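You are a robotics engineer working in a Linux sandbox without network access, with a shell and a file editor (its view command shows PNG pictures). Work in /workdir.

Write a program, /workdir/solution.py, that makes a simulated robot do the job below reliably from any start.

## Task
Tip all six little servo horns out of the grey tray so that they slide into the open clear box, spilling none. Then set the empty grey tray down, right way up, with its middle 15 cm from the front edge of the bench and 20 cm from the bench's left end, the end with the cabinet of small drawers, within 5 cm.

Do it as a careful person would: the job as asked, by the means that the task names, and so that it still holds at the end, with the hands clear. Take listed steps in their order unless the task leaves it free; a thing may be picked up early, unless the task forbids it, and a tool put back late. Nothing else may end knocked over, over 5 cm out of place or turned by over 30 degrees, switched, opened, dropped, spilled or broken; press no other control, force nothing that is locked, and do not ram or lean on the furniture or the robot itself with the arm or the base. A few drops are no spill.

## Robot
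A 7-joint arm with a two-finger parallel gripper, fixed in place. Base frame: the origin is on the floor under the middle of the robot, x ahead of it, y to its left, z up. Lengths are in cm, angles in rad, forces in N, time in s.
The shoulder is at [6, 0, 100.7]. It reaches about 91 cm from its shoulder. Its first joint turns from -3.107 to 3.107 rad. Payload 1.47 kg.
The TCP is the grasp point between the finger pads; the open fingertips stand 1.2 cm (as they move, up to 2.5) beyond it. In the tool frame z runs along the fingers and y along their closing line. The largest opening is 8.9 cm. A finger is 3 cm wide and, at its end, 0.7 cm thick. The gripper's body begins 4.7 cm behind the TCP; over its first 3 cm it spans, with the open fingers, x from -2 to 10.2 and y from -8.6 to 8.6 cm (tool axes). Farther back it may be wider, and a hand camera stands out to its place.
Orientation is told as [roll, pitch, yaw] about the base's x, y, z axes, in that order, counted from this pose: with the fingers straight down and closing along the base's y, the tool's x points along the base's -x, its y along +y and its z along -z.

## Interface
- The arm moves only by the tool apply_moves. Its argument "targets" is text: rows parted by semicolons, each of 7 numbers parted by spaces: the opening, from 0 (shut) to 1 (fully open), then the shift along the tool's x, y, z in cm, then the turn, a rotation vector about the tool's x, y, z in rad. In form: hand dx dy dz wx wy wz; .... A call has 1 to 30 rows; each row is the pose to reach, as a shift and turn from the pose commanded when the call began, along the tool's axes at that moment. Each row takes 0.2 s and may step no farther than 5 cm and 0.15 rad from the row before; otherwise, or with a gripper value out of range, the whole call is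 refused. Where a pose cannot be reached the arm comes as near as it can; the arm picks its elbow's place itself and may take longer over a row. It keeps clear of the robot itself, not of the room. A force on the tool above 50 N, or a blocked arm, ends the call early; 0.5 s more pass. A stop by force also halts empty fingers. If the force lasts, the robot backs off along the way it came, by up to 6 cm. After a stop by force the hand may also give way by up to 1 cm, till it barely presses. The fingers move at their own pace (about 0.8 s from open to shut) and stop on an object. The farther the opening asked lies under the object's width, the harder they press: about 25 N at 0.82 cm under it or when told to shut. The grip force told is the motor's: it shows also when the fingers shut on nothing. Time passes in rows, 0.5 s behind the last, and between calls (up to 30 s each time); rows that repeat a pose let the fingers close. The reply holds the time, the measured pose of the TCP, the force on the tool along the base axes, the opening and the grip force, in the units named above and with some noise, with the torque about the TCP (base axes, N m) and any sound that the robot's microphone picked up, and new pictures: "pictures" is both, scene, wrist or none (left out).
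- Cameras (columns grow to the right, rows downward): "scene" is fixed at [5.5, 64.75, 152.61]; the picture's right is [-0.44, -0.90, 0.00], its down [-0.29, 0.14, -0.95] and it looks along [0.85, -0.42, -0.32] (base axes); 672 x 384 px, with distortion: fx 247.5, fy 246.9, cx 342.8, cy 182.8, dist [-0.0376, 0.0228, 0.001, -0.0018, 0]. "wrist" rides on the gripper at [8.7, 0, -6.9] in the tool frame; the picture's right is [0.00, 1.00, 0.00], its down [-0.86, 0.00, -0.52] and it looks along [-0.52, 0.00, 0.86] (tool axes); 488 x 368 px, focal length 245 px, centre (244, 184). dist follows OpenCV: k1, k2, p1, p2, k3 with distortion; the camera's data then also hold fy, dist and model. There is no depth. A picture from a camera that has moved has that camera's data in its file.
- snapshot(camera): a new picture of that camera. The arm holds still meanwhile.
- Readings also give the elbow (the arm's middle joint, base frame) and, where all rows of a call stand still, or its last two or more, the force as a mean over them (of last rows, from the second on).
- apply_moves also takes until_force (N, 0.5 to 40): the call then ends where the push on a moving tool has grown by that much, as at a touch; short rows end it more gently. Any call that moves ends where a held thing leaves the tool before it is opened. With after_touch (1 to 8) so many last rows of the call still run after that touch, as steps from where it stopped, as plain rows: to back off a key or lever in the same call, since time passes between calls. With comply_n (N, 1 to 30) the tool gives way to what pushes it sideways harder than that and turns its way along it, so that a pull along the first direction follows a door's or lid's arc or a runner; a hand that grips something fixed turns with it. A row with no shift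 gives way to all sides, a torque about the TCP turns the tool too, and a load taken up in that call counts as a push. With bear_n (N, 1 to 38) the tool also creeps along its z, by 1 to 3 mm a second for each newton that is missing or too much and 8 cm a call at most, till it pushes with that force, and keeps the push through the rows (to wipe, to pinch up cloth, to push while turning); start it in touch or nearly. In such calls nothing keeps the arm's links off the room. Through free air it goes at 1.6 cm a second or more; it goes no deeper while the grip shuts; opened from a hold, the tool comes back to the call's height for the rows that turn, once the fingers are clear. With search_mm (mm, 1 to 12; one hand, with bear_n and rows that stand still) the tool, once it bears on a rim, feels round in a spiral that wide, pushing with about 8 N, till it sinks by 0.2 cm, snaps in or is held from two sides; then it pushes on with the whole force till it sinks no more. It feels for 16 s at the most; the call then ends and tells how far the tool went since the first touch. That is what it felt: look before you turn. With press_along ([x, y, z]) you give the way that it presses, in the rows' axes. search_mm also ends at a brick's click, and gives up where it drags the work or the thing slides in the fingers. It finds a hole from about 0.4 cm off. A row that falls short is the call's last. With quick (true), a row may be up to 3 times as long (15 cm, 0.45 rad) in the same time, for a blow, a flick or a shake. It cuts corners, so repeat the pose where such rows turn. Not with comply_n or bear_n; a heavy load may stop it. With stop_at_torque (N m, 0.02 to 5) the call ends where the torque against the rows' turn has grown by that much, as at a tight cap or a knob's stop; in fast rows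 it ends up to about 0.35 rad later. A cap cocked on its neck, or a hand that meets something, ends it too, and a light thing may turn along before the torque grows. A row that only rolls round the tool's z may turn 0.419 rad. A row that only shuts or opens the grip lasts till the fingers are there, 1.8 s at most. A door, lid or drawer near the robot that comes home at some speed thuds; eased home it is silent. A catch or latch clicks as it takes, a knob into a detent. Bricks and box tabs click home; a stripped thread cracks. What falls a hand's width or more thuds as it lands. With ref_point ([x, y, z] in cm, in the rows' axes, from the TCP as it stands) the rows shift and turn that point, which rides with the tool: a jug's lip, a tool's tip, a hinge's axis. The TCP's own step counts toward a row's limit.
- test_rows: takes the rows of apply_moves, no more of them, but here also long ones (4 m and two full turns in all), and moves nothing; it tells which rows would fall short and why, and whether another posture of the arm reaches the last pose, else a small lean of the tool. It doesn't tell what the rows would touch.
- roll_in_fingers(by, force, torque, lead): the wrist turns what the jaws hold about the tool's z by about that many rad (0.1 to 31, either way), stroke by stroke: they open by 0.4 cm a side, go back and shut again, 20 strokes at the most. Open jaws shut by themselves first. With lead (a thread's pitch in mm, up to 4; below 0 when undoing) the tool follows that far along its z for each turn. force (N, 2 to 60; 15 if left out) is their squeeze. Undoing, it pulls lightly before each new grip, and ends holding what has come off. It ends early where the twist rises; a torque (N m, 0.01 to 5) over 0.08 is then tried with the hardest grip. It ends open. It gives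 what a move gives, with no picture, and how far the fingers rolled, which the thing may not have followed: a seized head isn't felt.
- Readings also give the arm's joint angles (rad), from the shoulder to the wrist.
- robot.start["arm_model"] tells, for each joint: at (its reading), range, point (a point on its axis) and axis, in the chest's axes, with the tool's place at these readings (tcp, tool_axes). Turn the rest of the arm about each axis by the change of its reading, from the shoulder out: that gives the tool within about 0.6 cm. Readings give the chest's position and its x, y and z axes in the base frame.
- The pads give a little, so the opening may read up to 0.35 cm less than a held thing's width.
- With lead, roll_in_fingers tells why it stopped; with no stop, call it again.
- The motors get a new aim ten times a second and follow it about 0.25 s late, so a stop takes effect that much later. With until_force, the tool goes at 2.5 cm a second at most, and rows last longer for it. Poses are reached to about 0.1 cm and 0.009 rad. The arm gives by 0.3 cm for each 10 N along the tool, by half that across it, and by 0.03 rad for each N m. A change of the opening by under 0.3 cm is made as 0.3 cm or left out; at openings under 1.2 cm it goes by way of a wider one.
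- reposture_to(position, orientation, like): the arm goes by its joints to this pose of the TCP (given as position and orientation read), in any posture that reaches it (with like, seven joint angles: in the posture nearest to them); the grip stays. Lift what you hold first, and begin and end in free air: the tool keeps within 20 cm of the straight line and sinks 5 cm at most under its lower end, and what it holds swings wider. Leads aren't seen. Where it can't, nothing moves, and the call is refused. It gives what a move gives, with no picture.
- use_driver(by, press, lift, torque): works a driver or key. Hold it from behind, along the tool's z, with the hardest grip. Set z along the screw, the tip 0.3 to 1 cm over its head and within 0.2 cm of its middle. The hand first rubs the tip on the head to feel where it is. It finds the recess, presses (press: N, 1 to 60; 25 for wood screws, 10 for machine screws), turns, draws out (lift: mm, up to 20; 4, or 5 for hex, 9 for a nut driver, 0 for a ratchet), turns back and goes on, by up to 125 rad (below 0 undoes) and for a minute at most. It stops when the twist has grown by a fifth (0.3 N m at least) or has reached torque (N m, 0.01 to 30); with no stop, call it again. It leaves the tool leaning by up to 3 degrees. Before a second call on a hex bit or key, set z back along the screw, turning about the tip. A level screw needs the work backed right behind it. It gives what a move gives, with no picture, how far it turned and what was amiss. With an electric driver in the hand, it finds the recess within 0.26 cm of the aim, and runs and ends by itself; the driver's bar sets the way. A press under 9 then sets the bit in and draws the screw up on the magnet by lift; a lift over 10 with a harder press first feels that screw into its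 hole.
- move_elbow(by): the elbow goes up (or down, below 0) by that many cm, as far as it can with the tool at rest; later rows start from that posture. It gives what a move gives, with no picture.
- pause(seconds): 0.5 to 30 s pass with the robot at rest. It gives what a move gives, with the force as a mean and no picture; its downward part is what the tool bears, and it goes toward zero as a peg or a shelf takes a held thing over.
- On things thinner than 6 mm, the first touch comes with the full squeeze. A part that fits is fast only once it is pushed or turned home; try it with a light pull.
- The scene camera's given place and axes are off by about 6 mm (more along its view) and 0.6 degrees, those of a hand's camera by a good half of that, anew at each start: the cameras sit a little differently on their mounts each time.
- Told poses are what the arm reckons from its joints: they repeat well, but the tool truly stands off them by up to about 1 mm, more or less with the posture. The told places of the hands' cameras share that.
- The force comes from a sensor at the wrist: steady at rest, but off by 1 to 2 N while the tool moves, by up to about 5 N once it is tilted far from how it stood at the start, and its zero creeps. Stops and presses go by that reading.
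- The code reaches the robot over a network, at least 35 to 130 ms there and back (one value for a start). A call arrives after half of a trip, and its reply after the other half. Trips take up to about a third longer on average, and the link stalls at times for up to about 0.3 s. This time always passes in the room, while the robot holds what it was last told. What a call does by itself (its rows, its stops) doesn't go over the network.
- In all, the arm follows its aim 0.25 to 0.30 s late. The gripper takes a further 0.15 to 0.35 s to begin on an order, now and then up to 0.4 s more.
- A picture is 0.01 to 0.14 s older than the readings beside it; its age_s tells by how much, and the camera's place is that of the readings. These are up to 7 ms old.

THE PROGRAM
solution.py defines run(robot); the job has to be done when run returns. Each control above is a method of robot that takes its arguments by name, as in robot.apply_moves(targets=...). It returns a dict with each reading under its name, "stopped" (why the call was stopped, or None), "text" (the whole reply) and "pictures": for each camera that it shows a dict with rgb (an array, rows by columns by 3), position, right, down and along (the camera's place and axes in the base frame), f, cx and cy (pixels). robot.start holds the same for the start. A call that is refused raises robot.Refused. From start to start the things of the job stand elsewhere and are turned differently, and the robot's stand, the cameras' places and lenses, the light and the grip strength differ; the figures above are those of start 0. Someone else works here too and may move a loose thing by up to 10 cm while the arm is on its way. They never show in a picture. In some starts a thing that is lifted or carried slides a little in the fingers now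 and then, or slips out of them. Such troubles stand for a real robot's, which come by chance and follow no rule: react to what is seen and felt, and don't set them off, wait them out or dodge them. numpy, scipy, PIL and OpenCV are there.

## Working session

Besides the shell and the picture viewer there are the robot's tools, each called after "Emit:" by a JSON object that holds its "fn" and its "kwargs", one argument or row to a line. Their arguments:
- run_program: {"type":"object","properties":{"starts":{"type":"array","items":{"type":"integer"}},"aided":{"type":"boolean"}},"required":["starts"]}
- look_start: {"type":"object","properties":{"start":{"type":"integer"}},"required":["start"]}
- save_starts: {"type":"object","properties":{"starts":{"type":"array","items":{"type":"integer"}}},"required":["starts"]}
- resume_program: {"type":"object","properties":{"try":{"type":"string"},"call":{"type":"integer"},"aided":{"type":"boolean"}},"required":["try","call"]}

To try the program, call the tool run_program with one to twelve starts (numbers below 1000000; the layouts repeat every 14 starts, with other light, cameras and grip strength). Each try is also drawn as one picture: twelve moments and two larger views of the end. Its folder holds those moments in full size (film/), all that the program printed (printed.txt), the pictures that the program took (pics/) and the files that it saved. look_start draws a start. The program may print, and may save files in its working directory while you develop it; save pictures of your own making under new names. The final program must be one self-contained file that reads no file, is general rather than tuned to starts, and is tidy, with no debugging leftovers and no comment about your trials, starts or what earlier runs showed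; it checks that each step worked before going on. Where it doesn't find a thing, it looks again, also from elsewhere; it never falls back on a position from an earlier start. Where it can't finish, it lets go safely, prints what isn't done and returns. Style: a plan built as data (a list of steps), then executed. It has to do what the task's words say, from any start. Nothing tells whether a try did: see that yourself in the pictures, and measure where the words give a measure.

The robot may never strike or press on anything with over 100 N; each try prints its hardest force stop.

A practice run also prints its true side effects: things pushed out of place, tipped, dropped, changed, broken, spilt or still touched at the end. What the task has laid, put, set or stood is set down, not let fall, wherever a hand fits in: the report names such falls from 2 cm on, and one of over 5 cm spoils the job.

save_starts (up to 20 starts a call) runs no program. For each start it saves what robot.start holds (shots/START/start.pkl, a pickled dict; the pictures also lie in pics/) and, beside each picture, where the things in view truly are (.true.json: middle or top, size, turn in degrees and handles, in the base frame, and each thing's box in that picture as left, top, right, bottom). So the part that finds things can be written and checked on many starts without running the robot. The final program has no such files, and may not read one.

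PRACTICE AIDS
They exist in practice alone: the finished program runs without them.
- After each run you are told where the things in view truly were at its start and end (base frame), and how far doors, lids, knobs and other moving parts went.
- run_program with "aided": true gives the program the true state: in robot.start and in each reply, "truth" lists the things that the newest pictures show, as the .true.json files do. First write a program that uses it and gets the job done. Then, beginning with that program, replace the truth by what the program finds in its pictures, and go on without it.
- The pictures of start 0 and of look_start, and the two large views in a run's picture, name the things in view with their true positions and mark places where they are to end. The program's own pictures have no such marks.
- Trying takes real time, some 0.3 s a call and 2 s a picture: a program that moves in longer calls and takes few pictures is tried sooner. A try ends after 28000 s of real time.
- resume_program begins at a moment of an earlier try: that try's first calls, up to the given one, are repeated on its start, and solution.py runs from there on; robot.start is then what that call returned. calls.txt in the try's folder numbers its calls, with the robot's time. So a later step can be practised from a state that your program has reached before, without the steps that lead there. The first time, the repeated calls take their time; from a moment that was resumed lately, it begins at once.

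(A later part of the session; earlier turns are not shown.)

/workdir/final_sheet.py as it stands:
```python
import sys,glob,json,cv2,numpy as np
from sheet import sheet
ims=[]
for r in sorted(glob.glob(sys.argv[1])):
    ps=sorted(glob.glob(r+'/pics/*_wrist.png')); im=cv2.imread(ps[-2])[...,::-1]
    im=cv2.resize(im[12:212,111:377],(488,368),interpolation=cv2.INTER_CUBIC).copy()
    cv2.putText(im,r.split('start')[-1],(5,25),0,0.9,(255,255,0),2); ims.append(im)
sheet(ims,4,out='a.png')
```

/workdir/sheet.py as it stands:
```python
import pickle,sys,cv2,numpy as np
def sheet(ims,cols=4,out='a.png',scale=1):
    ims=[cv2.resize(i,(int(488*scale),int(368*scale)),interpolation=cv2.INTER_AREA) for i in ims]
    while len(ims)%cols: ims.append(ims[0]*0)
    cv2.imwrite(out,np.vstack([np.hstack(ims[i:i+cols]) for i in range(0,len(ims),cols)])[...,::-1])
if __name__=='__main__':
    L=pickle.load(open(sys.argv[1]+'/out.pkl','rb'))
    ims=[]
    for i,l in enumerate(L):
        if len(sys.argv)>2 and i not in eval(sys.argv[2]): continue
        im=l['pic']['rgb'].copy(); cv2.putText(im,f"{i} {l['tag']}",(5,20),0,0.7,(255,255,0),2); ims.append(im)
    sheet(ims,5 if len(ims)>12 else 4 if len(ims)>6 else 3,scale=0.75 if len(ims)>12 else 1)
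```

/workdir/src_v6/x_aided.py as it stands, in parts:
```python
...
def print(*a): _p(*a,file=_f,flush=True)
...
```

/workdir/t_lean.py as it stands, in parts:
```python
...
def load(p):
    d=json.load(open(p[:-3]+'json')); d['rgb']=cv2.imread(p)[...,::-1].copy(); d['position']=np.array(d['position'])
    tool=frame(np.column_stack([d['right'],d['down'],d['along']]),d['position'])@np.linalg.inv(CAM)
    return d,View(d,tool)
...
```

View /workdir/b.png

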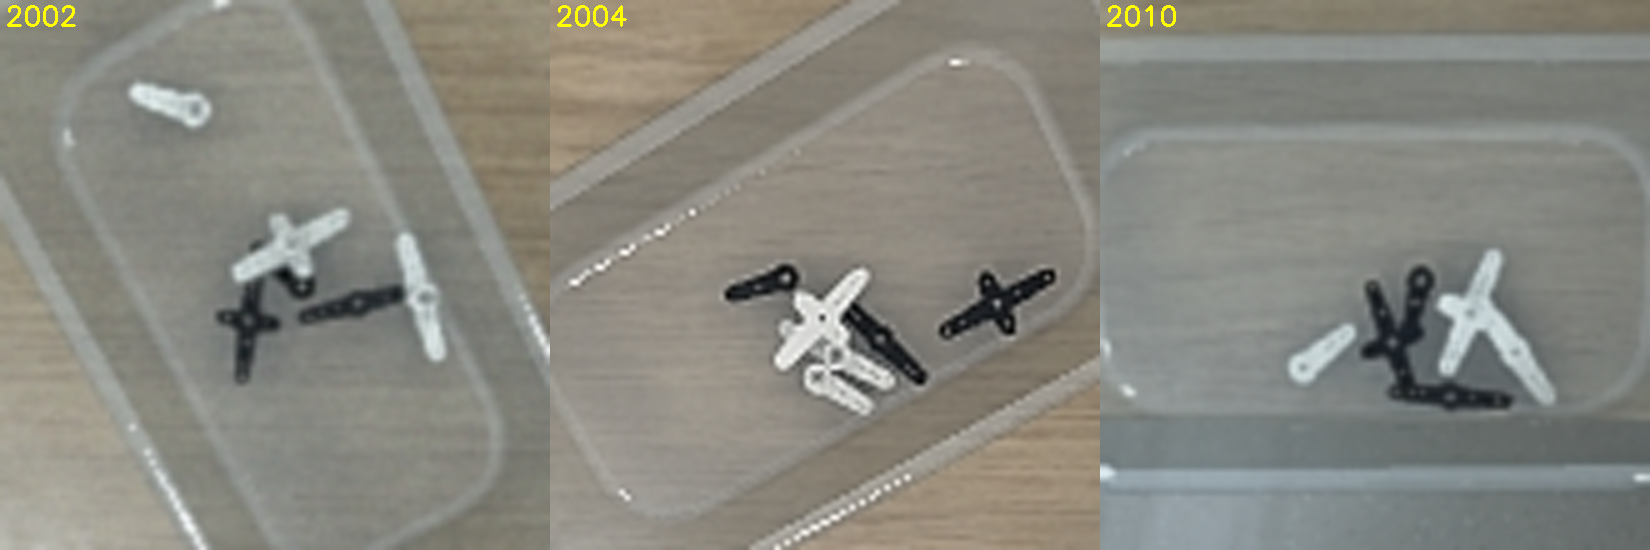

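Emit:
{"fn": "run_program", "kwargs": {
  "starts": [2012,2013,2014,2015,2016,2017,2018,2019,2020,2021,2022,2023]
}}

```text
start 2012: the program ran to its end; ended at 95 s after 59 calls; force stops 0; side effects: none; picture: runs/027_start2012/film.png
truly, at the start (base frame, cm): horn tray middle [66.6, 4.0, 81.1], turned -108.0 degrees; spares box middle [67.0, -14.7, 83.0], turned 85.0 degrees; cross servo horn middle [63.1, 0.3, 80.6], turned -38.0 degrees; double servo horn middle [68.7, 3.3, 80.6], turned 12.0 degrees; cross servo horn middle [67.3, -1.1, 80.6], turned 37.0 degrees; workbench front strip top [62.5, -50.0, 80.0], turned -90.0 degrees
truly, at the end (base frame, cm): horn tray middle [65.3, 19.0, 81.1], turned -96.0 degrees; spares box middle [67.0, -14.7, 83.0], turned 85.0 degrees; workbench front strip top [62.5, -50.0, 80.0], turned -90.0 degrees; parts scale tare button middle [80.4, 22.0, 81.9], slid to -0.0 (shut 0.0, open 0.2); battery pack middle [80.8, 5.8, 80.7], turned -104.0 degrees; battery pack middle [84.4, 13.9, 80.7], turned -81.0 degrees; battery pack middle [83.5, 0.0, 82.9], turned -80.0 degrees; parts scale middle [89.0, 27.5, 80.9], turned -90.0 degrees; battery charger middle [97.0, 6.0, 82.5], turned -90.0 degrees
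truly, parts that move: parts scale tare button slides from 0 (shut) to 2 (open) mm: -0 at the start, -0 to -0 on the way, -0 at the end; store button slides from 0 (shut) to 2 (open) mm: -0 at the start, -0 to -0 on the way, -0 at the end; charge button slides from 0 (shut) to 2 (open) mm: -0 at the start, -0 to -0 on the way, -0 at the end; tester power switch turns from 0 (shut) to 24 (open) degrees: -0 at the start, -0 to -0 on the way, -0 at the end; sweep button slides from 0 (shut) to 2 (open) mm: -0 at the start, -0 to -0 on the way, -0 at the end; pulse knob turns from 0 (shut) to 270 (open) degrees: 67.5 at the start, 67.5 to 67.5 on the way, 67.5 at the end
Done: the tray stands empty in its place; horns show in the box and none on the bench.

start 2013: the program ran to its end; ended at 125 s after 81 calls; force stops 0; side effects: none; picture: runs/027_start2013/film.png
truly, at the start (base frame, cm): horn tray middle [67.6, -10.6, 81.1], turned -171.0 degrees; spares box middle [60.6, -34.4, 83.0], turned -9.0 degrees; workbench front strip top [62.5, -60.0, 80.0], turned -90.0 degrees
truly, at the end (base frame, cm): horn tray middle [66.4, 9.2, 81.1], turned 106.0 degrees; spares box middle [60.6, -34.4, 83.0], turned -9.0 degrees; double servo horn middle [60.3, -34.4, 80.6], turned -131.0 degrees; cross servo horn middle [60.2, -32.5, 80.6], turned 32.0 degrees; workbench front strip top [62.5, -60.0, 80.0], turned -90.0 degrees; battery pack middle [80.8, -4.2, 80.7], turned -104.0 degrees; battery pack middle [84.4, 3.9, 80.7], turned -81.0 degrees; battery pack middle [83.5, -10.0, 82.9], turned -80.0 degrees; parts scale middle [89.0, 17.5, 80.9], turned -90.0 degrees; battery charger middle [97.0, -4.0, 82.5], turned -90.0 degrees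; servo holder middle [83.5, -24.0, 80.8], turned -90.0 degrees
truly, parts that move: parts scale tare button slides from 0 (shut) to 2 (open) mm: -0 at the start, -0 to -0 on the way, -0 at the end; pulse knob turns from 0 (shut) to 270 (open) degrees: 67.5 at the start, 67.5 to 67.5 on the way, 67.5 at the end; store button slides from 0 (shut) to 2 (open) mm: -0 at the start, -0 to -0 on the way, -0 at the end; charge button slides from 0 (shut) to 2 (open) mm: -0 at the start, -0 to -0 on the way, -0 at the end; centre button slides from 0 (shut) to 2 (open) mm: -0 at the start, -0 to -0 on the way, -0 at the end; sweep button slides from 0 (shut) to 2 (open) mm: -0 at the start, -0 to -0 on the way, -0 at the end; tester power switch turns from 0 (shut) to 24 (open) degrees: -0 at the start, -0 to -0 on the way, -0 at the end
Could not tip the horns into the box: stopped in row 10: the held thing left the tool; the commanded pose is now the measured one.
Done: the tray stands empty in its place; horns show in the box and none on the bench.

start 2014: the program ran to its end; ended at 367 s after 280 calls; force stops 0; side effects: none; picture: runs/027_start2014/film.png
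truly, at the start (base frame, cm): horn tray middle [54.5, 16.2, 81.1], turned -99.0 degrees; spares box middle [61.8, -3.5, 83.0], turned 97.0 degrees; double servo horn middle [52.3, 16.5, 80.6], turned -54.0 degrees; cross servo horn middle [51.6, 12.0, 80.6], turned -29.0 degrees; double servo horn middle [56.7, 15.9, 80.6], turned 21.0 degrees; cross servo horn middle [56.0, 11.3, 80.6], turned 46.0 degrees; workbench front strip top [62.5, -50.0, 80.0], turned -90.0 degrees
truly, at the end (base frame, cm): horn tray middle [54.5, 16.2, 81.1], turned -99.0 degrees; spares box middle [61.8, -3.5, 83.0], turned 97.0 degrees; single servo horn middle [53.1, 20.5, 80.6], turned -79.0 degrees; double servo horn middle [52.3, 16.5, 80.6], turned -54.0 degrees; cross servo horn middle [51.6, 12.0, 80.6], turned -29.0 degrees; single servo horn middle [58.0, 20.4, 80.6], turned -4.0 degrees; double servo horn middle [56.7, 15.9, 80.6], turned 21.0 degrees; cross servo horn middle [56.0, 11.3, 80.6], turned 46.0 degrees; workbench front strip top [62.5, -50.0, 80.0], turned -90.0 degrees
Could not find the bench: its front left corner does not show.
Could not find the bench: its front left corner does not show.
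Could not find the bench: its front left corner does not show.
Could not find the bench: its front left corner does not show.
Could not find the bench: its front left corner does not show.
Could not find the bench: its front left corner does not show.
Could not find the bench: its front left corner does not show.
Could not find the bench: its front left corner does not show.
Could not find the bench: its front left corner does not show.
Could not find the bench: its front left corner does not show.
Could not find the bench: its front left corner does not show.
Could not find the bench: its front left corner does not show.
Could not find the bench: its front left corner does not show.
Could not find the bench: its front left corner does not show.
Could not find the bench: its front left corner does not show.
Could not find the bench: its front left corner does not show.
Could not find the bench: its front left corner does not show.
Could not find the bench: its front left corner does not show.
Could not find the bench: its front left corner does not show.
Could not find the bench: its front left corner does not show.
Not done: the tray has not been emptied; no horns are seen in the box; the tray has not been set down in its place.

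start 2015: the program ran to its end; ended at 129 s after 81 calls; force stops 0; side effects: none; picture: runs/027_start2015/film.png
truly, at the start (base frame, cm): horn tray middle [66.8, 1.2, 81.1], turned -50.0 degrees; spares box middle [67.3, -23.6, 83.0], turned 14.0 degrees; workbench front strip top [62.5, -55.0, 80.0], turned -90.0 degrees
truly, at the end (base frame, cm): horn tray middle [65.6, 14.4, 81.1], turned -67.0 degrees; spares box middle [67.3, -23.6, 83.0], turned 14.0 degrees; cross servo horn middle [69.9, -23.1, 80.6], turned 61.0 degrees; workbench front strip top [62.5, -55.0, 80.0], turned -90.0 degrees; battery pack middle [80.8, 0.8, 80.7], turned -104.0 degrees; battery pack middle [84.4, 8.9, 80.7], turned -81.0 degrees; battery pack middle [83.5, -5.0, 82.9], turned -80.0 degrees; parts scale middle [89.0, 22.5, 80.9], turned -90.0 degrees; battery charger middle [97.0, 1.0, 82.5], turned -90.0 degrees
truly, parts that move: parts scale tare button slides from 0 (shut) to 2 (open) mm: -0 at the start, -0 to -0 on the way, -0 at the end; charge button slides from 0 (shut) to 2 (open) mm: -0 at the start, -0 to -0 on the way, -0 at the end; store button slides from 0 (shut) to 2 (open) mm: -0 at the start, -0 to -0 on the way, -0 at the end; pulse knob turns from 0 (shut) to 270 (open) degrees: 67.5 at the start, 67.5 to 67.5 on the way, 67.5 at the end; centre button slides from 0 (shut) to 2 (open) mm: -0 at the start, -0 to -0 on the way, -0 at the end; sweep button slides from 0 (shut) to 2 (open) mm: -0 at the start, -0 to -0 on the way, -0 at the end; tester power switch turns from 0 (shut) to 24 (open) degrees: -0 at the start, -0 to -0 on the way, -0 at the end
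Could not tip the horns into the box: stopped in row 6: the held thing left the tool; the commanded pose is now the measured one.
Done: the tray stands empty in its place; horns show in the box and none on the bench.

start 2016: the program ran to its end; ended at 99 s after 60 calls; force stops 0; side effects: none; picture: runs/027_start2016/film.png
truly, at the start (base frame, cm): horn tray middle [58.9, -7.1, 81.1], turned -93.0 degrees; spares box middle [59.1, -26.9, 83.0], turned -152.0 degrees; double servo horn middle [56.7, -7.0, 80.6], turned -48.0 degrees; cross servo horn middle [56.4, -11.6, 80.6], turned -23.0 degrees; double servo horn middle [61.1, -7.2, 80.6], turned 27.0 degrees; cross servo horn middle [60.8, -11.8, 80.6], turned 52.0 degrees; workbench front strip top [57.5, -55.0, 80.0], turned -90.0 degrees
truly, at the end (base frame, cm): horn tray middle [61.0, 14.2, 81.1], turned -75.0 degrees; spares box middle [59.1, -26.9, 83.0], turned -152.0 degrees; double servo horn middle [57.6, -25.6, 81.0], turned 22.0 degrees; cross servo horn middle [56.9, -27.1, 80.6], turned 0.0 degrees; single servo horn middle [59.4, -27.8, 80.6], turned 89.0 degrees; double servo horn middle [59.8, -24.1, 80.6], turned 17.0 degrees; cross servo horn middle [56.9, -25.7, 80.7], turned 158.0 degrees; battery pack middle [75.8, 0.8, 80.7], turned -104.0 degrees; battery pack middle [79.4, 8.9, 80.7], turned -81.0 degrees; battery pack middle [78.5, -5.0, 82.9], turned -80.0 degrees; parts scale middle [84.0, 22.5, 80.9], turned -90.0 degrees; battery charger middle [92.0, 1.0, 82.5], turned -90.0 degrees; servo holder middle [78.5, -19.0, 80.8], turned -90.0 degrees
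truly, parts that move: parts scale tare button slides from 0 (shut) to 2 (open) mm: -0 at the start, -0 to -0 on the way, -0 at the end; centre button slides from 0 (shut) to 2 (open) mm: -0 at the start, -0 to -0 on the way, -0 at the end; sweep button slides from 0 (shut) to 2 (open) mm: -0 at the start, -0 to -0 on the way, -0 at the end; tester power switch turns from 0 (shut) to 24 (open) degrees: -0 at the start, -0 to -0 on the way, -0 at the end
Done: the tray stands empty in its place; horns show in the box and none on the bench.

start 2017: the program ran to its end; ended at 89 s after 60 calls; force stops 0; side effects: none; picture: runs/027_start2017/film.png
truly, at the start (base frame, cm): horn tray middle [65.0, -2.0, 81.1], turned 0.0 degrees; spares box middle [57.3, -14.6, 83.0], turned -173.0 degrees; cross servo horn middle [69.6, -4.2, 80.6], turned 70.0 degrees; workbench front strip top [62.5, -60.0, 80.0], turned -90.0 degrees
truly, at the end (base frame, cm): horn tray middle [65.3, 8.9, 81.1], turned -58.0 degrees; spares box middle [57.3, -14.6, 83.0], turned -173.0 degrees; single servo horn middle [53.9, -18.2, 80.7], turned 5.0 degrees; double servo horn middle [58.9, -16.1, 80.6], turned -81.0 degrees; cross servo horn middle [58.2, -16.6, 80.7], turned 38.0 degrees; single servo horn middle [57.6, -14.1, 80.6], turned 46.0 degrees; double servo horn middle [60.7, -16.2, 80.6], turned -47.0 degrees; cross servo horn middle [57.0, -12.7, 80.6], turned 4.0 degrees; workbench front strip top [62.5, -60.0, 80.0], turned -90.0 degrees; parts scale tare button middle [80.4, 12.0, 81.9], slid to -0.0 (shut 0.0, open 0.2); battery pack middle [80.8, -4.2, 80.7], turned -104.0 degrees; battery pack middle [84.4, 3.9, 80.7], turned -81.0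 degrees; battery pack middle [83.5, -10.0, 82.9], turned -80.0 degrees; parts scale middle [89.0, 17.5, 80.9], turned -90.0 degrees; battery charger middle [97.0, -4.0, 82.5], turned -90.0 degrees
truly, parts that move: parts scale tare button slides from 0 (shut) to 2 (open) mm: -0 at the start, -0 to -0 on the way, -0 at the end; tester power switch turns from 0 (shut) to 24 (open) degrees: -0 at the start, -0 to -0 on the way, -0 at the end; store button slides from 0 (shut) to 2 (open) mm: -0 at the start, -0 to -0 on the way, -0 at the end; charge button slides from 0 (shut) to 2 (open) mm: -0 at the start, -0 to -0 on the way, -0 at the end; pulse knob turns from 0 (shut) to 270 (open) degrees: 67.5 at the start, 67.5 to 67.5 on the way, 67.5 at the end
Done: the tray stands empty in its place; horns show in the box and none on the bench.

start 2018: the program ran to its end; ended at 89 s after 60 calls; force stops 0; side effects: none; picture: runs/027_start2018/film.png
truly, at the start (base frame, cm): horn tray middle [67.1, 2.2, 81.1], turned 2.0 degrees; spares box middle [70.6, -15.3, 83.0], turned 119.0 degrees; workbench front strip top [67.5, -55.0, 80.0], turned -90.0 degrees
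truly, at the end (base frame, cm): horn tray middle [70.6, 14.7, 81.1], turned -56.0 degrees; spares box middle [70.6, -15.3, 83.0], turned 119.0 degrees; workbench front strip top [67.5, -55.0, 80.0], turned -90.0 degrees; battery pack middle [85.8, 0.8, 80.7], turned -104.0 degrees; battery pack middle [89.4, 8.9, 80.7], turned -81.0 degrees; battery pack middle [88.5, -5.0, 82.9], turned -80.0 degrees; parts scale middle [94.0, 22.5, 80.9], turned -90.0 degrees; battery charger middle [102.0, 1.0, 82.5], turned -90.0 degrees
truly, parts that move: parts scale tare button slides from 0 (shut) to 2 (open) mm: -0 at the start, -0 to -0 on the way, -0 at the end; store button slides from 0 (shut) to 2 (open) mm: -0 at the start, -0 to -0 on the way, -0 at the end; charge button slides from 0 (shut) to 2 (open) mm: -0 at the start, -0 to -0 on the way, -0 at the end; centre button slides from 0 (shut) to 2 (open) mm: -0 at the start, -0 to -0 on the way, -0 at the end; tester power switch turns from 0 (shut) to 24 (open) degrees: -0 at the start, -0 to -0 on the way, -0 at the end; sweep button slides from 0 (shut) to 2 (open) mm: -0 at the start, -0 to -0 on the way, -0 at the end; pulse knob turns from 0 (shut) to 270 (open) degrees: 67.5 at the start, 67.5 to 67.5 on the way, 67.5 at the end
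Done: the tray stands empty in its place; horns show in the box and none on the bench.

start 2019: the program ran to its end; ended at 94 s after 59 calls; force stops 0; side effects: none; picture: runs/027_start2019/film.png
truly, at the start (base frame, cm): horn tray middle [56.9, -2.0, 81.1], turned -54.0 degrees; spares box middle [62.0, -19.9, 83.0], turned -161.0 degrees; cross servo horn middle [57.8, -7.0, 80.6], turned 16.0 degrees; cross servo horn middle [61.4, -4.4, 80.6], turned 91.0 degrees; workbench front strip top [57.5, -55.0, 80.0], turned -90.0 degrees
truly, at the end (base frame, cm): horn tray middle [60.2, 13.8, 81.1], turned -64.0 degrees; spares box middle [62.0, -19.9, 83.0], turned -161.0 degrees; battery pack middle [75.8, 0.8, 80.7], turned -104.0 degrees; battery pack middle [79.4, 8.9, 80.7], turned -81.0 degrees; battery pack middle [78.5, -5.0, 82.9], turned -80.0 degrees; parts scale middle [84.0, 22.5, 80.9], turned -90.0 degrees; battery charger middle [92.0, 1.0, 82.5], turned -90.0 degrees; servo holder middle [78.5, -19.0, 80.8], turned -90.0 degrees
truly, parts that move: parts scale tare button slides from 0 (shut) to 2 (open) mm: -0 at the start, -0 to -0 on the way, -0 at the end; store button slides from 0 (shut) to 2 (open) mm: -0 at the start, -0 to -0 on the way, -0 at the end; charge button slides from 0 (shut) to 2 (open) mm: -0 at the start, -0 to -0 on the way, -0 at the end; tester power switch turns from 0 (shut) to 24 (open) degrees: -0 at the start, -0 to -0 on the way, -0 at the end; pulse knob turns from 0 (shut) to 270 (open) degrees: 67.5 at the start, 67.5 to 67.5 on the way, 67.5 at the end
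Done: the tray stands empty in its place; horns show in the box and none on the bench.

start 2020: the program ran to its end; ended at 293 s after 180 calls; force stops 0; side effects: none; picture: runs/027_start2020/film.png
truly, at the start (base frame, cm): horn tray middle [63.4, -9.1, 81.1], turned -68.0 degrees; spares box middle [67.9, -29.1, 83.0], turned 73.0 degrees; cross servo horn middle [67.2, -12.5, 80.6], turned 77.0 degrees; workbench front strip top [62.5, -60.0, 80.0], turned -90.0 degrees
truly, at the end (base frame, cm): horn tray middle [66.1, 9.7, 81.1], turned -82.0 degrees; spares box middle [67.9, -29.2, 83.0], turned 73.0 degrees; workbench front strip top [62.5, -60.0, 80.0], turned -90.0 degrees; battery pack middle [84.4, 3.9, 80.7], turned -81.0 degrees; battery pack middle [80.8, -4.2, 80.7], turned -104.0 degrees; battery pack middle [83.5, -10.0, 82.9], turned -80.0 degrees; parts scale middle [89.0, 17.5, 80.9], turned -90.0 degrees; battery charger middle [97.0, -4.0, 82.5], turned -90.0 degrees
truly, parts that move: parts scale tare button slides from 0 (shut) to 2 (open) mm: -0 at the start, -0 to -0 on the way, -0 at the end; tester power switch turns from 0 (shut) to 24 (open) degrees: -0 at the start, -0 to -0 on the way, -0 at the end; store button slides from 0 (shut) to 2 (open) mm: -0 at the start, -0 to -0 on the way, -0 at the end; centre button slides from 0 (shut) to 2 (open) mm: -0 at the start, -0 to -0 on the way, -0 at the end; sweep button slides from 0 (shut) to 2 (open) mm: -0 at the start, -0 to -0 on the way, -0 at the end; charge button slides from 0 (shut) to 2 (open) mm: -0 at the start, -0 to -0 on the way, -0 at the end; pulse knob turns from 0 (shut) to 270 (open) degrees: 67.5 at the start, 67.5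 to 67.5 on the way, 67.5 at the end
Could not tip the horns into the box: stopped in row 10: the held thing left the tool; the commanded pose is now the measured one.
Could not set the tray down in its place: stopped in row 15: the held thing left the tool; the commanded pose is now the measured one.
Could not set the tray down in its place: stopped in row 9: the held thing left the tool; the commanded pose is now the measured one.
Could not set the tray down in its place: stopped in row 12: the held thing left the tool; the commanded pose is now the measured one.
Done: the tray stands empty in its place; horns show in the box and none on the bench.

start 2021: the program ran to its end; ended at 140 s after 90 calls; force stops 0; side effects: none; picture: runs/027_start2021/film.png
truly, at the start (base frame, cm): horn tray middle [65.0, -11.7, 81.1], turned 21.0 degrees; spares box middle [65.0, -25.0, 83.0], turned 0.0 degrees; cross servo horn middle [70.1, -12.1, 80.6], turned 91.0 degrees; workbench front strip top [62.5, -60.0, 80.0], turned -90.0 degrees
truly, at the end (base frame, cm): horn tray middle [65.7, 8.8, 81.1], turned -29.0 degrees; spares box middle [65.0, -25.0, 83.0], turned 0.0 degrees; workbench front strip top [62.5, -60.0, 80.0], turned -90.0 degrees; battery pack middle [80.8, -4.2, 80.7], turned -104.0 degrees; battery pack middle [84.4, 3.9, 80.7], turned -81.0 degrees; parts scale middle [89.0, 17.5, 80.9], turned -90.0 degrees; battery charger middle [97.0, -4.0, 82.5], turned -90.0 degrees
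truly, parts that move: parts scale tare button slides from 0 (shut) to 2 (open) mm: -0 at the start, -0 to -0 on the way, -0 at the end; store button slides from 0 (shut) to 2 (open) mm: -0 at the start, -0 to -0 on the way, -0 at the end; charge button slides from 0 (shut) to 2 (open) mm: -0 at the start, -0 to -0 on the way, -0 at the end; centre button slides from 0 (shut) to 2 (open) mm: -0 at the start, -0 to -0 on the way, -0 at the end; tester power switch turns from 0 (shut) to 24 (open) degrees: -0 at the start, -0 to -0 on the way, -0 at the end
Could not set the tray down in its place: the tray has slid in the fingers.
Done: the tray stands empty in its place; horns show in the box and none on the bench.

start 2022: the program ran to its end; ended at 96 s after 59 calls; force stops 0; side effects: none; picture: runs/027_start2022/film.png
truly, at the start (base frame, cm): horn tray middle [56.5, -0.8, 81.1], turned -115.0 degrees; spares box middle [56.2, -22.8, 83.0], turned 120.0 degrees; double servo horn middle [54.5, 0.1, 80.6], turned -70.0 degrees; cross servo horn middle [52.6, -4.0, 80.6], turned -45.0 degrees; double servo horn middle [58.5, -1.7, 80.6], turned 5.0 degrees; cross servo horn middle [56.5, -5.9, 80.6], turned 30.0 degrees; workbench front strip top [57.5, -55.0, 80.0], turned -90.0 degrees
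truly, at the end (base frame, cm): horn tray middle [60.6, 15.1, 81.1], turned -87.0 degrees; spares box middle [56.2, -22.8, 83.0], turned 120.0 degrees; workbench front strip top [57.5, -55.0, 80.0], turned -90.0 degrees; parts scale tare button middle [75.4, 17.0, 81.9], slid to -0.0 (shut 0.0, open 0.2); battery pack middle [79.4, 9.0, 80.7], turned -81.0 degrees; battery pack middle [75.8, 0.8, 80.7], turned -104.0 degrees; parts scale middle [84.0, 22.5, 80.9], turned -90.0 degrees; battery charger middle [92.0, 1.0, 82.5], turned -90.0 degrees
truly, parts that move: parts scale tare button slides from 0 (shut) to 2 (open) mm: -0 at the start, -0 to -0 on the way, -0 at the end; pulse knob turns from 0 (shut) to 270 (open) degrees: 67.5 at the start, 67.5 to 67.5 on the way, 67.5 at the end; centre button slides from 0 (shut) to 2 (open) mm: -0 at the start, -0 to -0 on the way, -0 at the end; sweep button slides from 0 (shut) to 2 (open) mm: -0 at the start, -0 to -0 on the way, -0 at the end; tester power switch turns from 0 (shut) to 24 (open) degrees: -0 at the start, -0 to -0 on the way, -0 at the end; store button slides from 0 (shut) to 2 (open) mm: -0 at the start, -0 to -0 on the way, -0 at the end; charge button slides from 0 (shut) to 2 (open) mm: -0 at the start, -0 to -0 on the way, -0 at the end
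Done: the tray stands empty in its place; horns show in the box and none on the bench.

start 2023: the program ran to its end; ended at 97 s after 60 calls; force stops 0; side effects: none; picture: runs/027_start2023/film.png
truly, at the start (base frame, cm): horn tray middle [62.5, -1.9, 81.1], turned -61.0 degrees; spares box middle [53.9, -22.5, 83.0], turned -124.0 degrees; cross servo horn middle [66.7, -4.8, 80.6], turned 84.0 degrees; workbench front strip top [57.5, -55.0, 80.0], turned -90.0 degrees
truly, at the end (base frame, cm): horn tray middle [60.7, 14.4, 81.1], turned -114.0 degrees; spares box middle [53.9, -22.5, 83.0], turned -124.0 degrees; cross servo horn middle [53.1, -22.1, 80.8], turned -178.0 degrees; double servo horn middle [52.7, -21.1, 80.6], turned 19.0 degrees; cross servo horn middle [53.2, -24.9, 80.6], turned 53.0 degrees; workbench front strip top [57.5, -55.0, 80.0], turned -90.0 degrees; battery pack middle [75.8, 0.8, 80.7], turned -104.0 degrees; battery pack middle [79.4, 8.9, 80.7], turned -81.0 degrees; battery pack middle [78.5, -5.0, 82.9], turned -80.0 degrees; parts scale middle [84.0, 22.5, 80.9], turned -90.0 degrees; battery charger middle [92.0, 1.0, 82.5], turned -90.0 degrees
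truly, parts that move: parts scale tare button slides from 0 (shut) to 2 (open) mm: -0 at the start, -0 to -0 on the way, -0 at the end; store button slides from 0 (shut) to 2 (open) mm: -0 at the start, -0 to -0 on the way, -0 at the end; charge button slides from 0 (shut) to 2 (open) mm: -0 at the start, -0 to -0 on the way, -0 at the end; tester power switch turns from 0 (shut) to 24 (open) degrees: -0 at the start, -0 to -0 on the way, -0 at the end; pulse knob turns from 0 (shut) to 270 (open) degrees: 67.5 at the start, 67.5 to 67.5 on the way, 67.5 at the end
Done: the tray stands empty in its place; horns show in the box and none on the bench.
```

```bash
cd /workdir && md5sum solution.py && python3 final_sheet.py 'runs/027_*' && python3 - <<'E'
import glob,cv2
from sheet import sheet
ps=sorted(glob.glob('runs/027_start2014/pics/*_wrist.png'))[1:7]
sheet([cv2.imread(p)[...,::-1].copy() for p in ps],3,out='b.png')
E
```

```text
c1513438f46609233a54f35728620f32  solution.py
```

View /workdir/a.png

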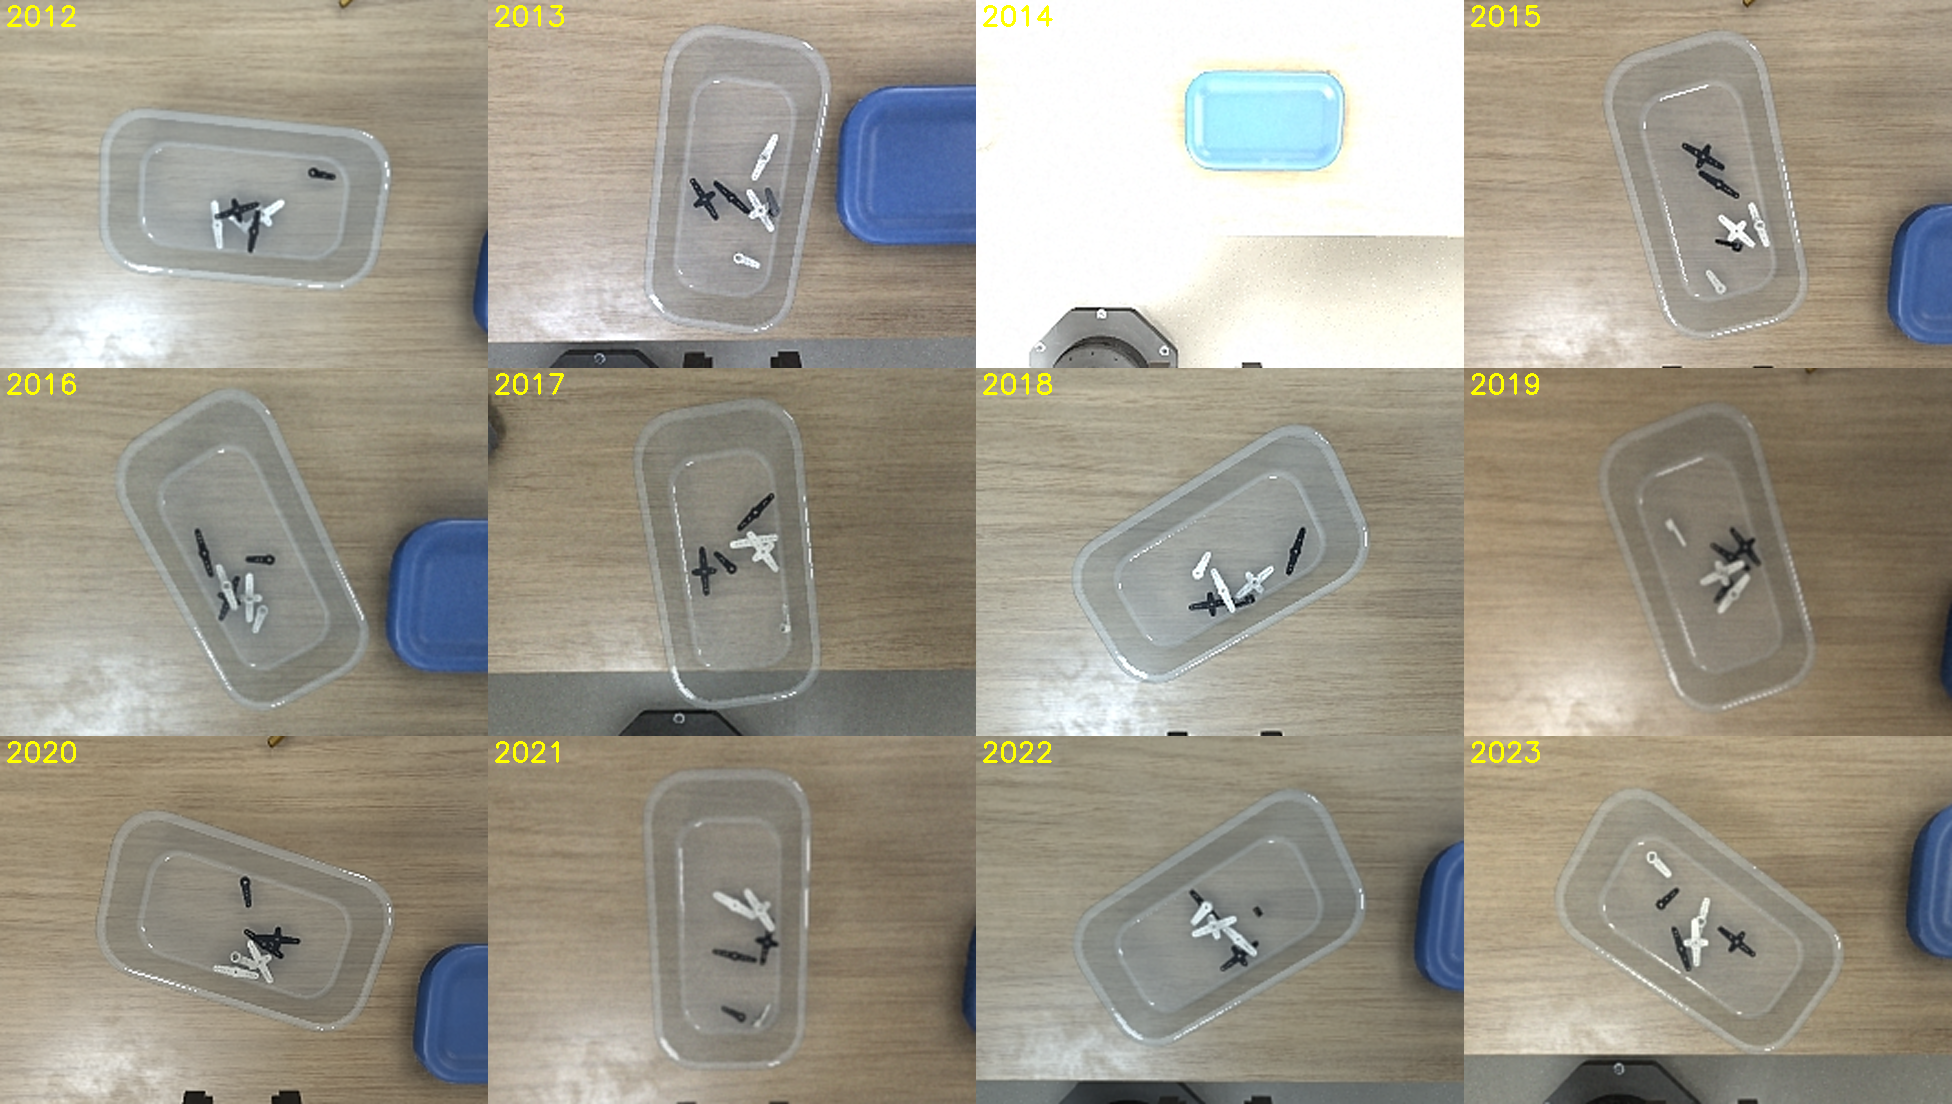

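View /workdir/b.png

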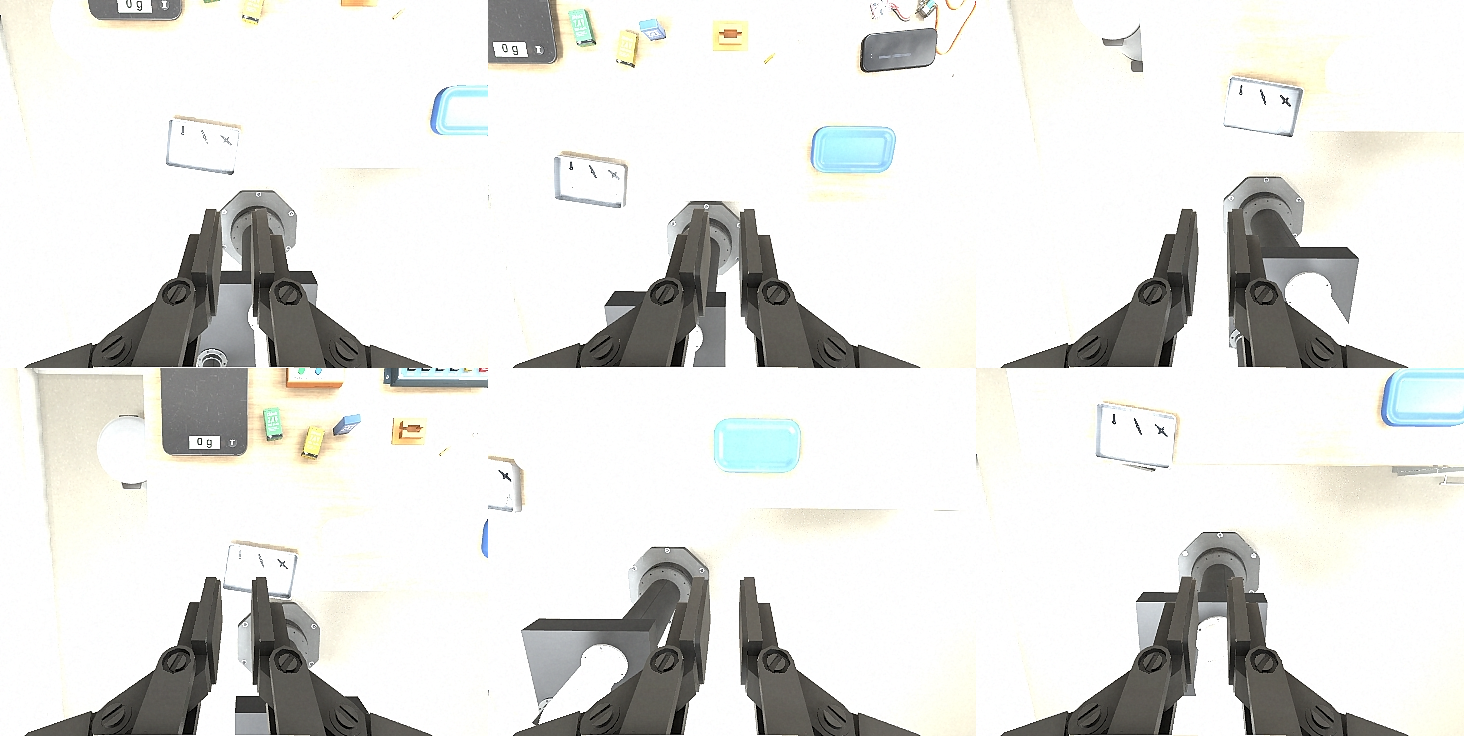

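```bash
cd /workdir && python3 - <<'E'
import glob,cv2,numpy as np,json
ps=sorted(glob.glob('runs/027_start2014/pics/*_wrist.png'))
print(len(ps),[int(np.median(cv2.imread(p))) for p in ps][:40], [int(np.median(cv2.imread(p))) for p in ps][-6:])
print(open(ps[0][:-3]+'json').read()); print(open(ps[1][:-3]+'json').read())
a=cv2.imread('runs/027_start2014/pics/000_scene.png'); b=cv2.imread(ps[0]); c=cv2.imread('runs/026_start2000/pics/000_scene.png'); d=cv2.imread('runs/026_start2000/pics/000_wrist.png')
pad=lambda i:cv2.copyMakeBorder(i,0,384-i.shape[0],0,0,0)
cv2.imwrite('b.png',np.vstack([np.hstack([a,pad(b)]),np.hstack([c,pad(d)])]))
rows=[]
for r in sorted(glob.glob('runs/0*_start*')):
    q=sorted(glob.glob(r+'/pics/*_wrist.png'))
    if len(q)<2 or not q[0].endswith('000_wrist.png'): continue
    i0,i1=cv2.imread(q[0]),cv2.imread(q[1]); rows.append((float((i1.max(2)>=250).mean()),int(np.median(i0)),int(np.median(i1)),r[5:]))
rows.sort(reverse=True); print(len(rows),len({r[3].split('start')[1] for r in rows})); print(rows[:8]); print(np.percentile([r[2] for r in rows],[0,5,50,95,99]))
E
ls shots | wc -l
```

```text
121 [254, 254, 254, 254, 254, 254, 254, 254, 254, 254, 254, 254, 254, 254, 254, 254, 254, 254, 254, 254, 254, 254, 254, 254, 254, 254, 254, 254, 254, 254, 254, 254, 254, 254, 254, 254, 254, 254, 254, 254] [254, 254, 254, 254, 254, 254]
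{"position": [28.57, -2.44, 122.1], "right": [-0.001, 1.0, 0.0003], "down": [0.8565, 0.0008, 0.5163], "along": [0.5163, 0.0008, -0.8565], "f": 245.1, "cx": 244.0, "cy": 184.0, "age_s": 0.04}
{"position": [60.0, 7.97, 132.71], "right": [-0.0027, -1.0, 0.0012], "down": [-0.9672, 0.003, 0.2541], "along": [-0.2541, -0.0004, -0.9672], "f": 245.1, "cx": 244.0, "cy": 184.0, "age_s": 0.046}
156 119
[(0.8197111101211689, 254, 254, '027_start2014'), (0.009555416963649322, 117, 119, '003_start0'), (0.004198592302209551, 123, 142, '019_start1000'), (0.0035192444761225944, 127, 146, '010_start34'), (0.0034858339272986457, 128, 144, '016_start63'), (0.003329918032786885, 102, 133, '017_start77'), (0.002288622594440485, 121, 138, '027_start2023'), (0.002054748752672844, 127, 132, '027_start2013')]
[ 99.  104.  118.5 139.  146. ]
14
```

View /workdir/b.png

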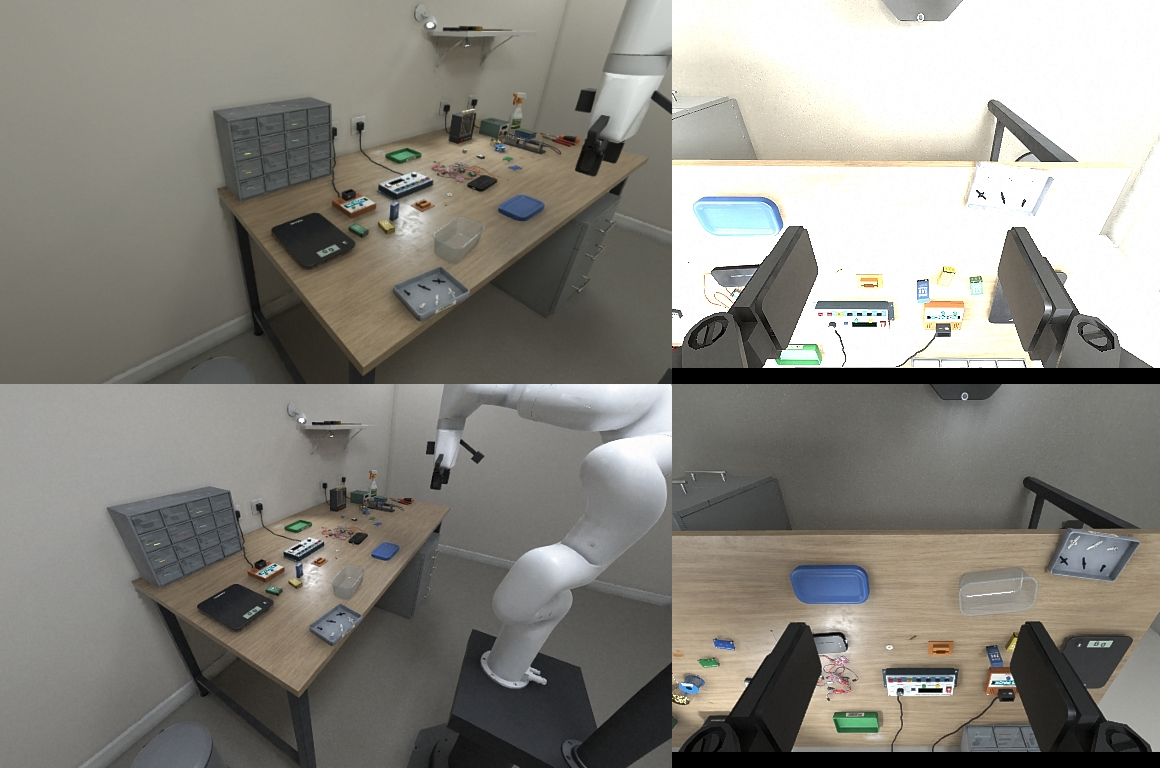

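Emit:
{"fn": "save_starts", "kwargs": {
  "starts": [2014,3000,3001,3002,3003,3004,3005,3006,3007,3008,3009,3010,3011,3012,3013,3014,3015,3016,3017,3018]
}}

```text
shots/2014: start.pkl, pics/000_scene.true.json, pics/000_wrist.true.json
shots/3000: start.pkl, pics/000_scene.true.json, pics/000_wrist.true.json
shots/3001: start.pkl, pics/000_scene.true.json, pics/000_wrist.true.json
shots/3002: start.pkl, pics/000_scene.true.json, pics/000_wrist.true.json
shots/3003: start.pkl, pics/000_scene.true.json, pics/000_wrist.true.json
shots/3004: start.pkl, pics/000_scene.true.json, pics/000_wrist.true.json
shots/3005: start.pkl, pics/000_scene.true.json, pics/000_wrist.true.json
shots/3006: start.pkl, pics/000_scene.true.json, pics/000_wrist.true.json
shots/3007: start.pkl, pics/000_scene.true.json, pics/000_wrist.true.json
shots/3008: start.pkl, pics/000_scene.true.json, pics/000_wrist.true.json
shots/3009: start.pkl, pics/000_scene.true.json, pics/000_wrist.true.json
shots/3010: start.pkl, pics/000_scene.true.json, pics/000_wrist.true.json
shots/3011: start.pkl, pics/000_scene.true.json, pics/000_wrist.true.json
shots/3012: start.pkl, pics/000_scene.true.json, pics/000_wrist.true.json
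shots/3013: start.pkl, pics/000_scene.true.json, pics/000_wrist.true.json
shots/3014: start.pkl, pics/000_scene.true.json, pics/000_wrist.true.json
shots/3015: start.pkl, pics/000_scene.true.json, pics/000_wrist.true.json
shots/3016: start.pkl, pics/000_scene.true.json, pics/000_wrist.true.json
shots/3017: start.pkl, pics/000_scene.true.json, pics/000_wrist.true.json
shots/3018: start.pkl, pics/000_scene.true.json, pics/000_wrist.true.json
```

```bash
cd /workdir && cat > t_expo.py <<'E'
import glob,pickle,numpy as np
R=[]
for p in glob.glob('shots/*/start.pkl'):
    P=pickle.load(open(p,'rb'))['pictures']; R.append((int(np.median(P['wrist']['rgb'])),int(np.median(P['scene']['rgb'])),int(p.split('/')[1])))
R.sort(); print(len(R),'wrist low/high',R[:4],R[-5:]); R.sort(key=lambda r:r[1]); print('scene low/high',R[:3],R[-3:])
E
python3 t_expo.py
```

```text
34 wrist low/high [(86, 103, 3003), (99, 121, 3007), (100, 92, 3016), (101, 114, 6)] [(126, 117, 3015), (127, 96, 3001), (132, 139, 3000), (140, 147, 3009), (254, 118, 2014)]
scene low/high [(100, 92, 3016), (116, 95, 2), (127, 96, 3001)] [(140, 147, 3009), (117, 149, 0), (116, 159, 12)]
```

Emit:
{"fn": "save_starts", "kwargs": {
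  "starts": [3019,3020,3021,3022,3023,3024,3025,3026,3027,3028,3029,3030,3031,3032,3033,3034,3035,3036,3037,3038]
}}

```text
shots/3019: start.pkl, pics/000_scene.true.json, pics/000_wrist.true.json
shots/3020: start.pkl, pics/000_scene.true.json, pics/000_wrist.true.json
shots/3021: start.pkl, pics/000_scene.true.json, pics/000_wrist.true.json
shots/3022: start.pkl, pics/000_scene.true.json, pics/000_wrist.true.json
shots/3023: start.pkl, pics/000_scene.true.json, pics/000_wrist.true.json
shots/3024: start.pkl, pics/000_scene.true.json, pics/000_wrist.true.json
shots/3025: start.pkl, pics/000_scene.true.json, pics/000_wrist.true.json
shots/3026: start.pkl, pics/000_scene.true.json, pics/000_wrist.true.json
shots/3027: start.pkl, pics/000_scene.true.json, pics/000_wrist.true.json
shots/3028: start.pkl, pics/000_scene.true.json, pics/000_wrist.true.json
shots/3029: start.pkl, pics/000_scene.true.json, pics/000_wrist.true.json
shots/3030: start.pkl, pics/000_scene.true.json, pics/000_wrist.true.json
shots/3031: start.pkl, pics/000_scene.true.json, pics/000_wrist.true.json
shots/3032: start.pkl, pics/000_scene.true.json, pics/000_wrist.true.json
shots/3033: start.pkl, pics/000_scene.true.json, pics/000_wrist.true.json
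shots/3034: start.pkl, pics/000_scene.true.json, pics/000_wrist.true.json
shots/3035: start.pkl, pics/000_scene.true.json, pics/000_wrist.true.json
shots/3036: start.pkl, pics/000_scene.true.json, pics/000_wrist.true.json
shots/3037: start.pkl, pics/000_scene.true.json, pics/000_wrist.true.json
shots/3038: start.pkl, pics/000_scene.true.json, pics/000_wrist.true.json
```

Emit:
{"fn": "save_starts", "kwargs": {
  "starts": [3039,3040,3041,3042,3043,3044,3045,3046,3047,3048,3049,3050,3051,3052,3053,3054,3055,3056,3057,3058]
}}

```text
shots/3039: start.pkl, pics/000_scene.true.json, pics/000_wrist.true.json
shots/3040: start.pkl, pics/000_scene.true.json, pics/000_wrist.true.json
shots/3041: start.pkl, pics/000_scene.true.json, pics/000_wrist.true.json
shots/3042: start.pkl, pics/000_scene.true.json, pics/000_wrist.true.json
shots/3043: start.pkl, pics/000_scene.true.json, pics/000_wrist.true.json
shots/3044: start.pkl, pics/000_scene.true.json, pics/000_wrist.true.json
shots/3045: start.pkl, pics/000_scene.true.json, pics/000_wrist.true.json
shots/3046: start.pkl, pics/000_scene.true.json, pics/000_wrist.true.json
shots/3047: start.pkl, pics/000_scene.true.json, pics/000_wrist.true.json
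shots/3048: start.pkl, pics/000_scene.true.json, pics/000_wrist.true.json
shots/3049: start.pkl, pics/000_scene.true.json, pics/000_wrist.true.json
shots/3050: start.pkl, pics/000_scene.true.json, pics/000_wrist.true.json
shots/3051: start.pkl, pics/000_scene.true.json, pics/000_wrist.true.json
shots/3052: start.pkl, pics/000_scene.true.json, pics/000_wrist.true.json
shots/3053: start.pkl, pics/000_scene.true.json, pics/000_wrist.true.json
shots/3054: start.pkl, pics/000_scene.true.json, pics/000_wrist.true.json
shots/3055: start.pkl, pics/000_scene.true.json, pics/000_wrist.true.json
shots/3056: start.pkl, pics/000_scene.true.json, pics/000_wrist.true.json
shots/3057: start.pkl, pics/000_scene.true.json, pics/000_wrist.true.json
shots/3058: start.pkl, pics/000_scene.true.json, pics/000_wrist.true.json
```

Emit:
{"fn": "save_starts", "kwargs": {
  "starts": [3059,3060,3061,3062,3063,3064,3065,3066,3067,3068,3069,3070,3071,3072,3073,3074,3075,3076,3077,3078]
}}

```text
shots/3059: start.pkl, pics/000_scene.true.json, pics/000_wrist.true.json
shots/3060: start.pkl, pics/000_scene.true.json, pics/000_wrist.true.json
shots/3061: start.pkl, pics/000_scene.true.json, pics/000_wrist.true.json
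shots/3062: start.pkl, pics/000_scene.true.json, pics/000_wrist.true.json
shots/3063: start.pkl, pics/000_scene.true.json, pics/000_wrist.true.json
shots/3064: start.pkl, pics/000_scene.true.json, pics/000_wrist.true.json
shots/3065: start.pkl, pics/000_scene.true.json, pics/000_wrist.true.json
shots/3066: start.pkl, pics/000_scene.true.json, pics/000_wrist.true.json
shots/3067: start.pkl, pics/000_scene.true.json, pics/000_wrist.true.json
shots/3068: start.pkl, pics/000_scene.true.json, pics/000_wrist.true.json
shots/3069: start.pkl, pics/000_scene.true.json, pics/000_wrist.true.json
shots/3070: start.pkl, pics/000_scene.true.json, pics/000_wrist.true.json
shots/3071: start.pkl, pics/000_scene.true.json, pics/000_wrist.true.json
shots/3072: start.pkl, pics/000_scene.true.json, pics/000_wrist.true.json
shots/3073: start.pkl, pics/000_scene.true.json, pics/000_wrist.true.json
shots/3074: start.pkl, pics/000_scene.true.json, pics/000_wrist.true.json
shots/3075: start.pkl, pics/000_scene.true.json, pics/000_wrist.true.json
shots/3076: start.pkl, pics/000_scene.true.json, pics/000_wrist.true.json
shots/3077: start.pkl, pics/000_scene.true.json, pics/000_wrist.true.json
shots/3078: start.pkl, pics/000_scene.true.json, pics/000_wrist.true.json
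```

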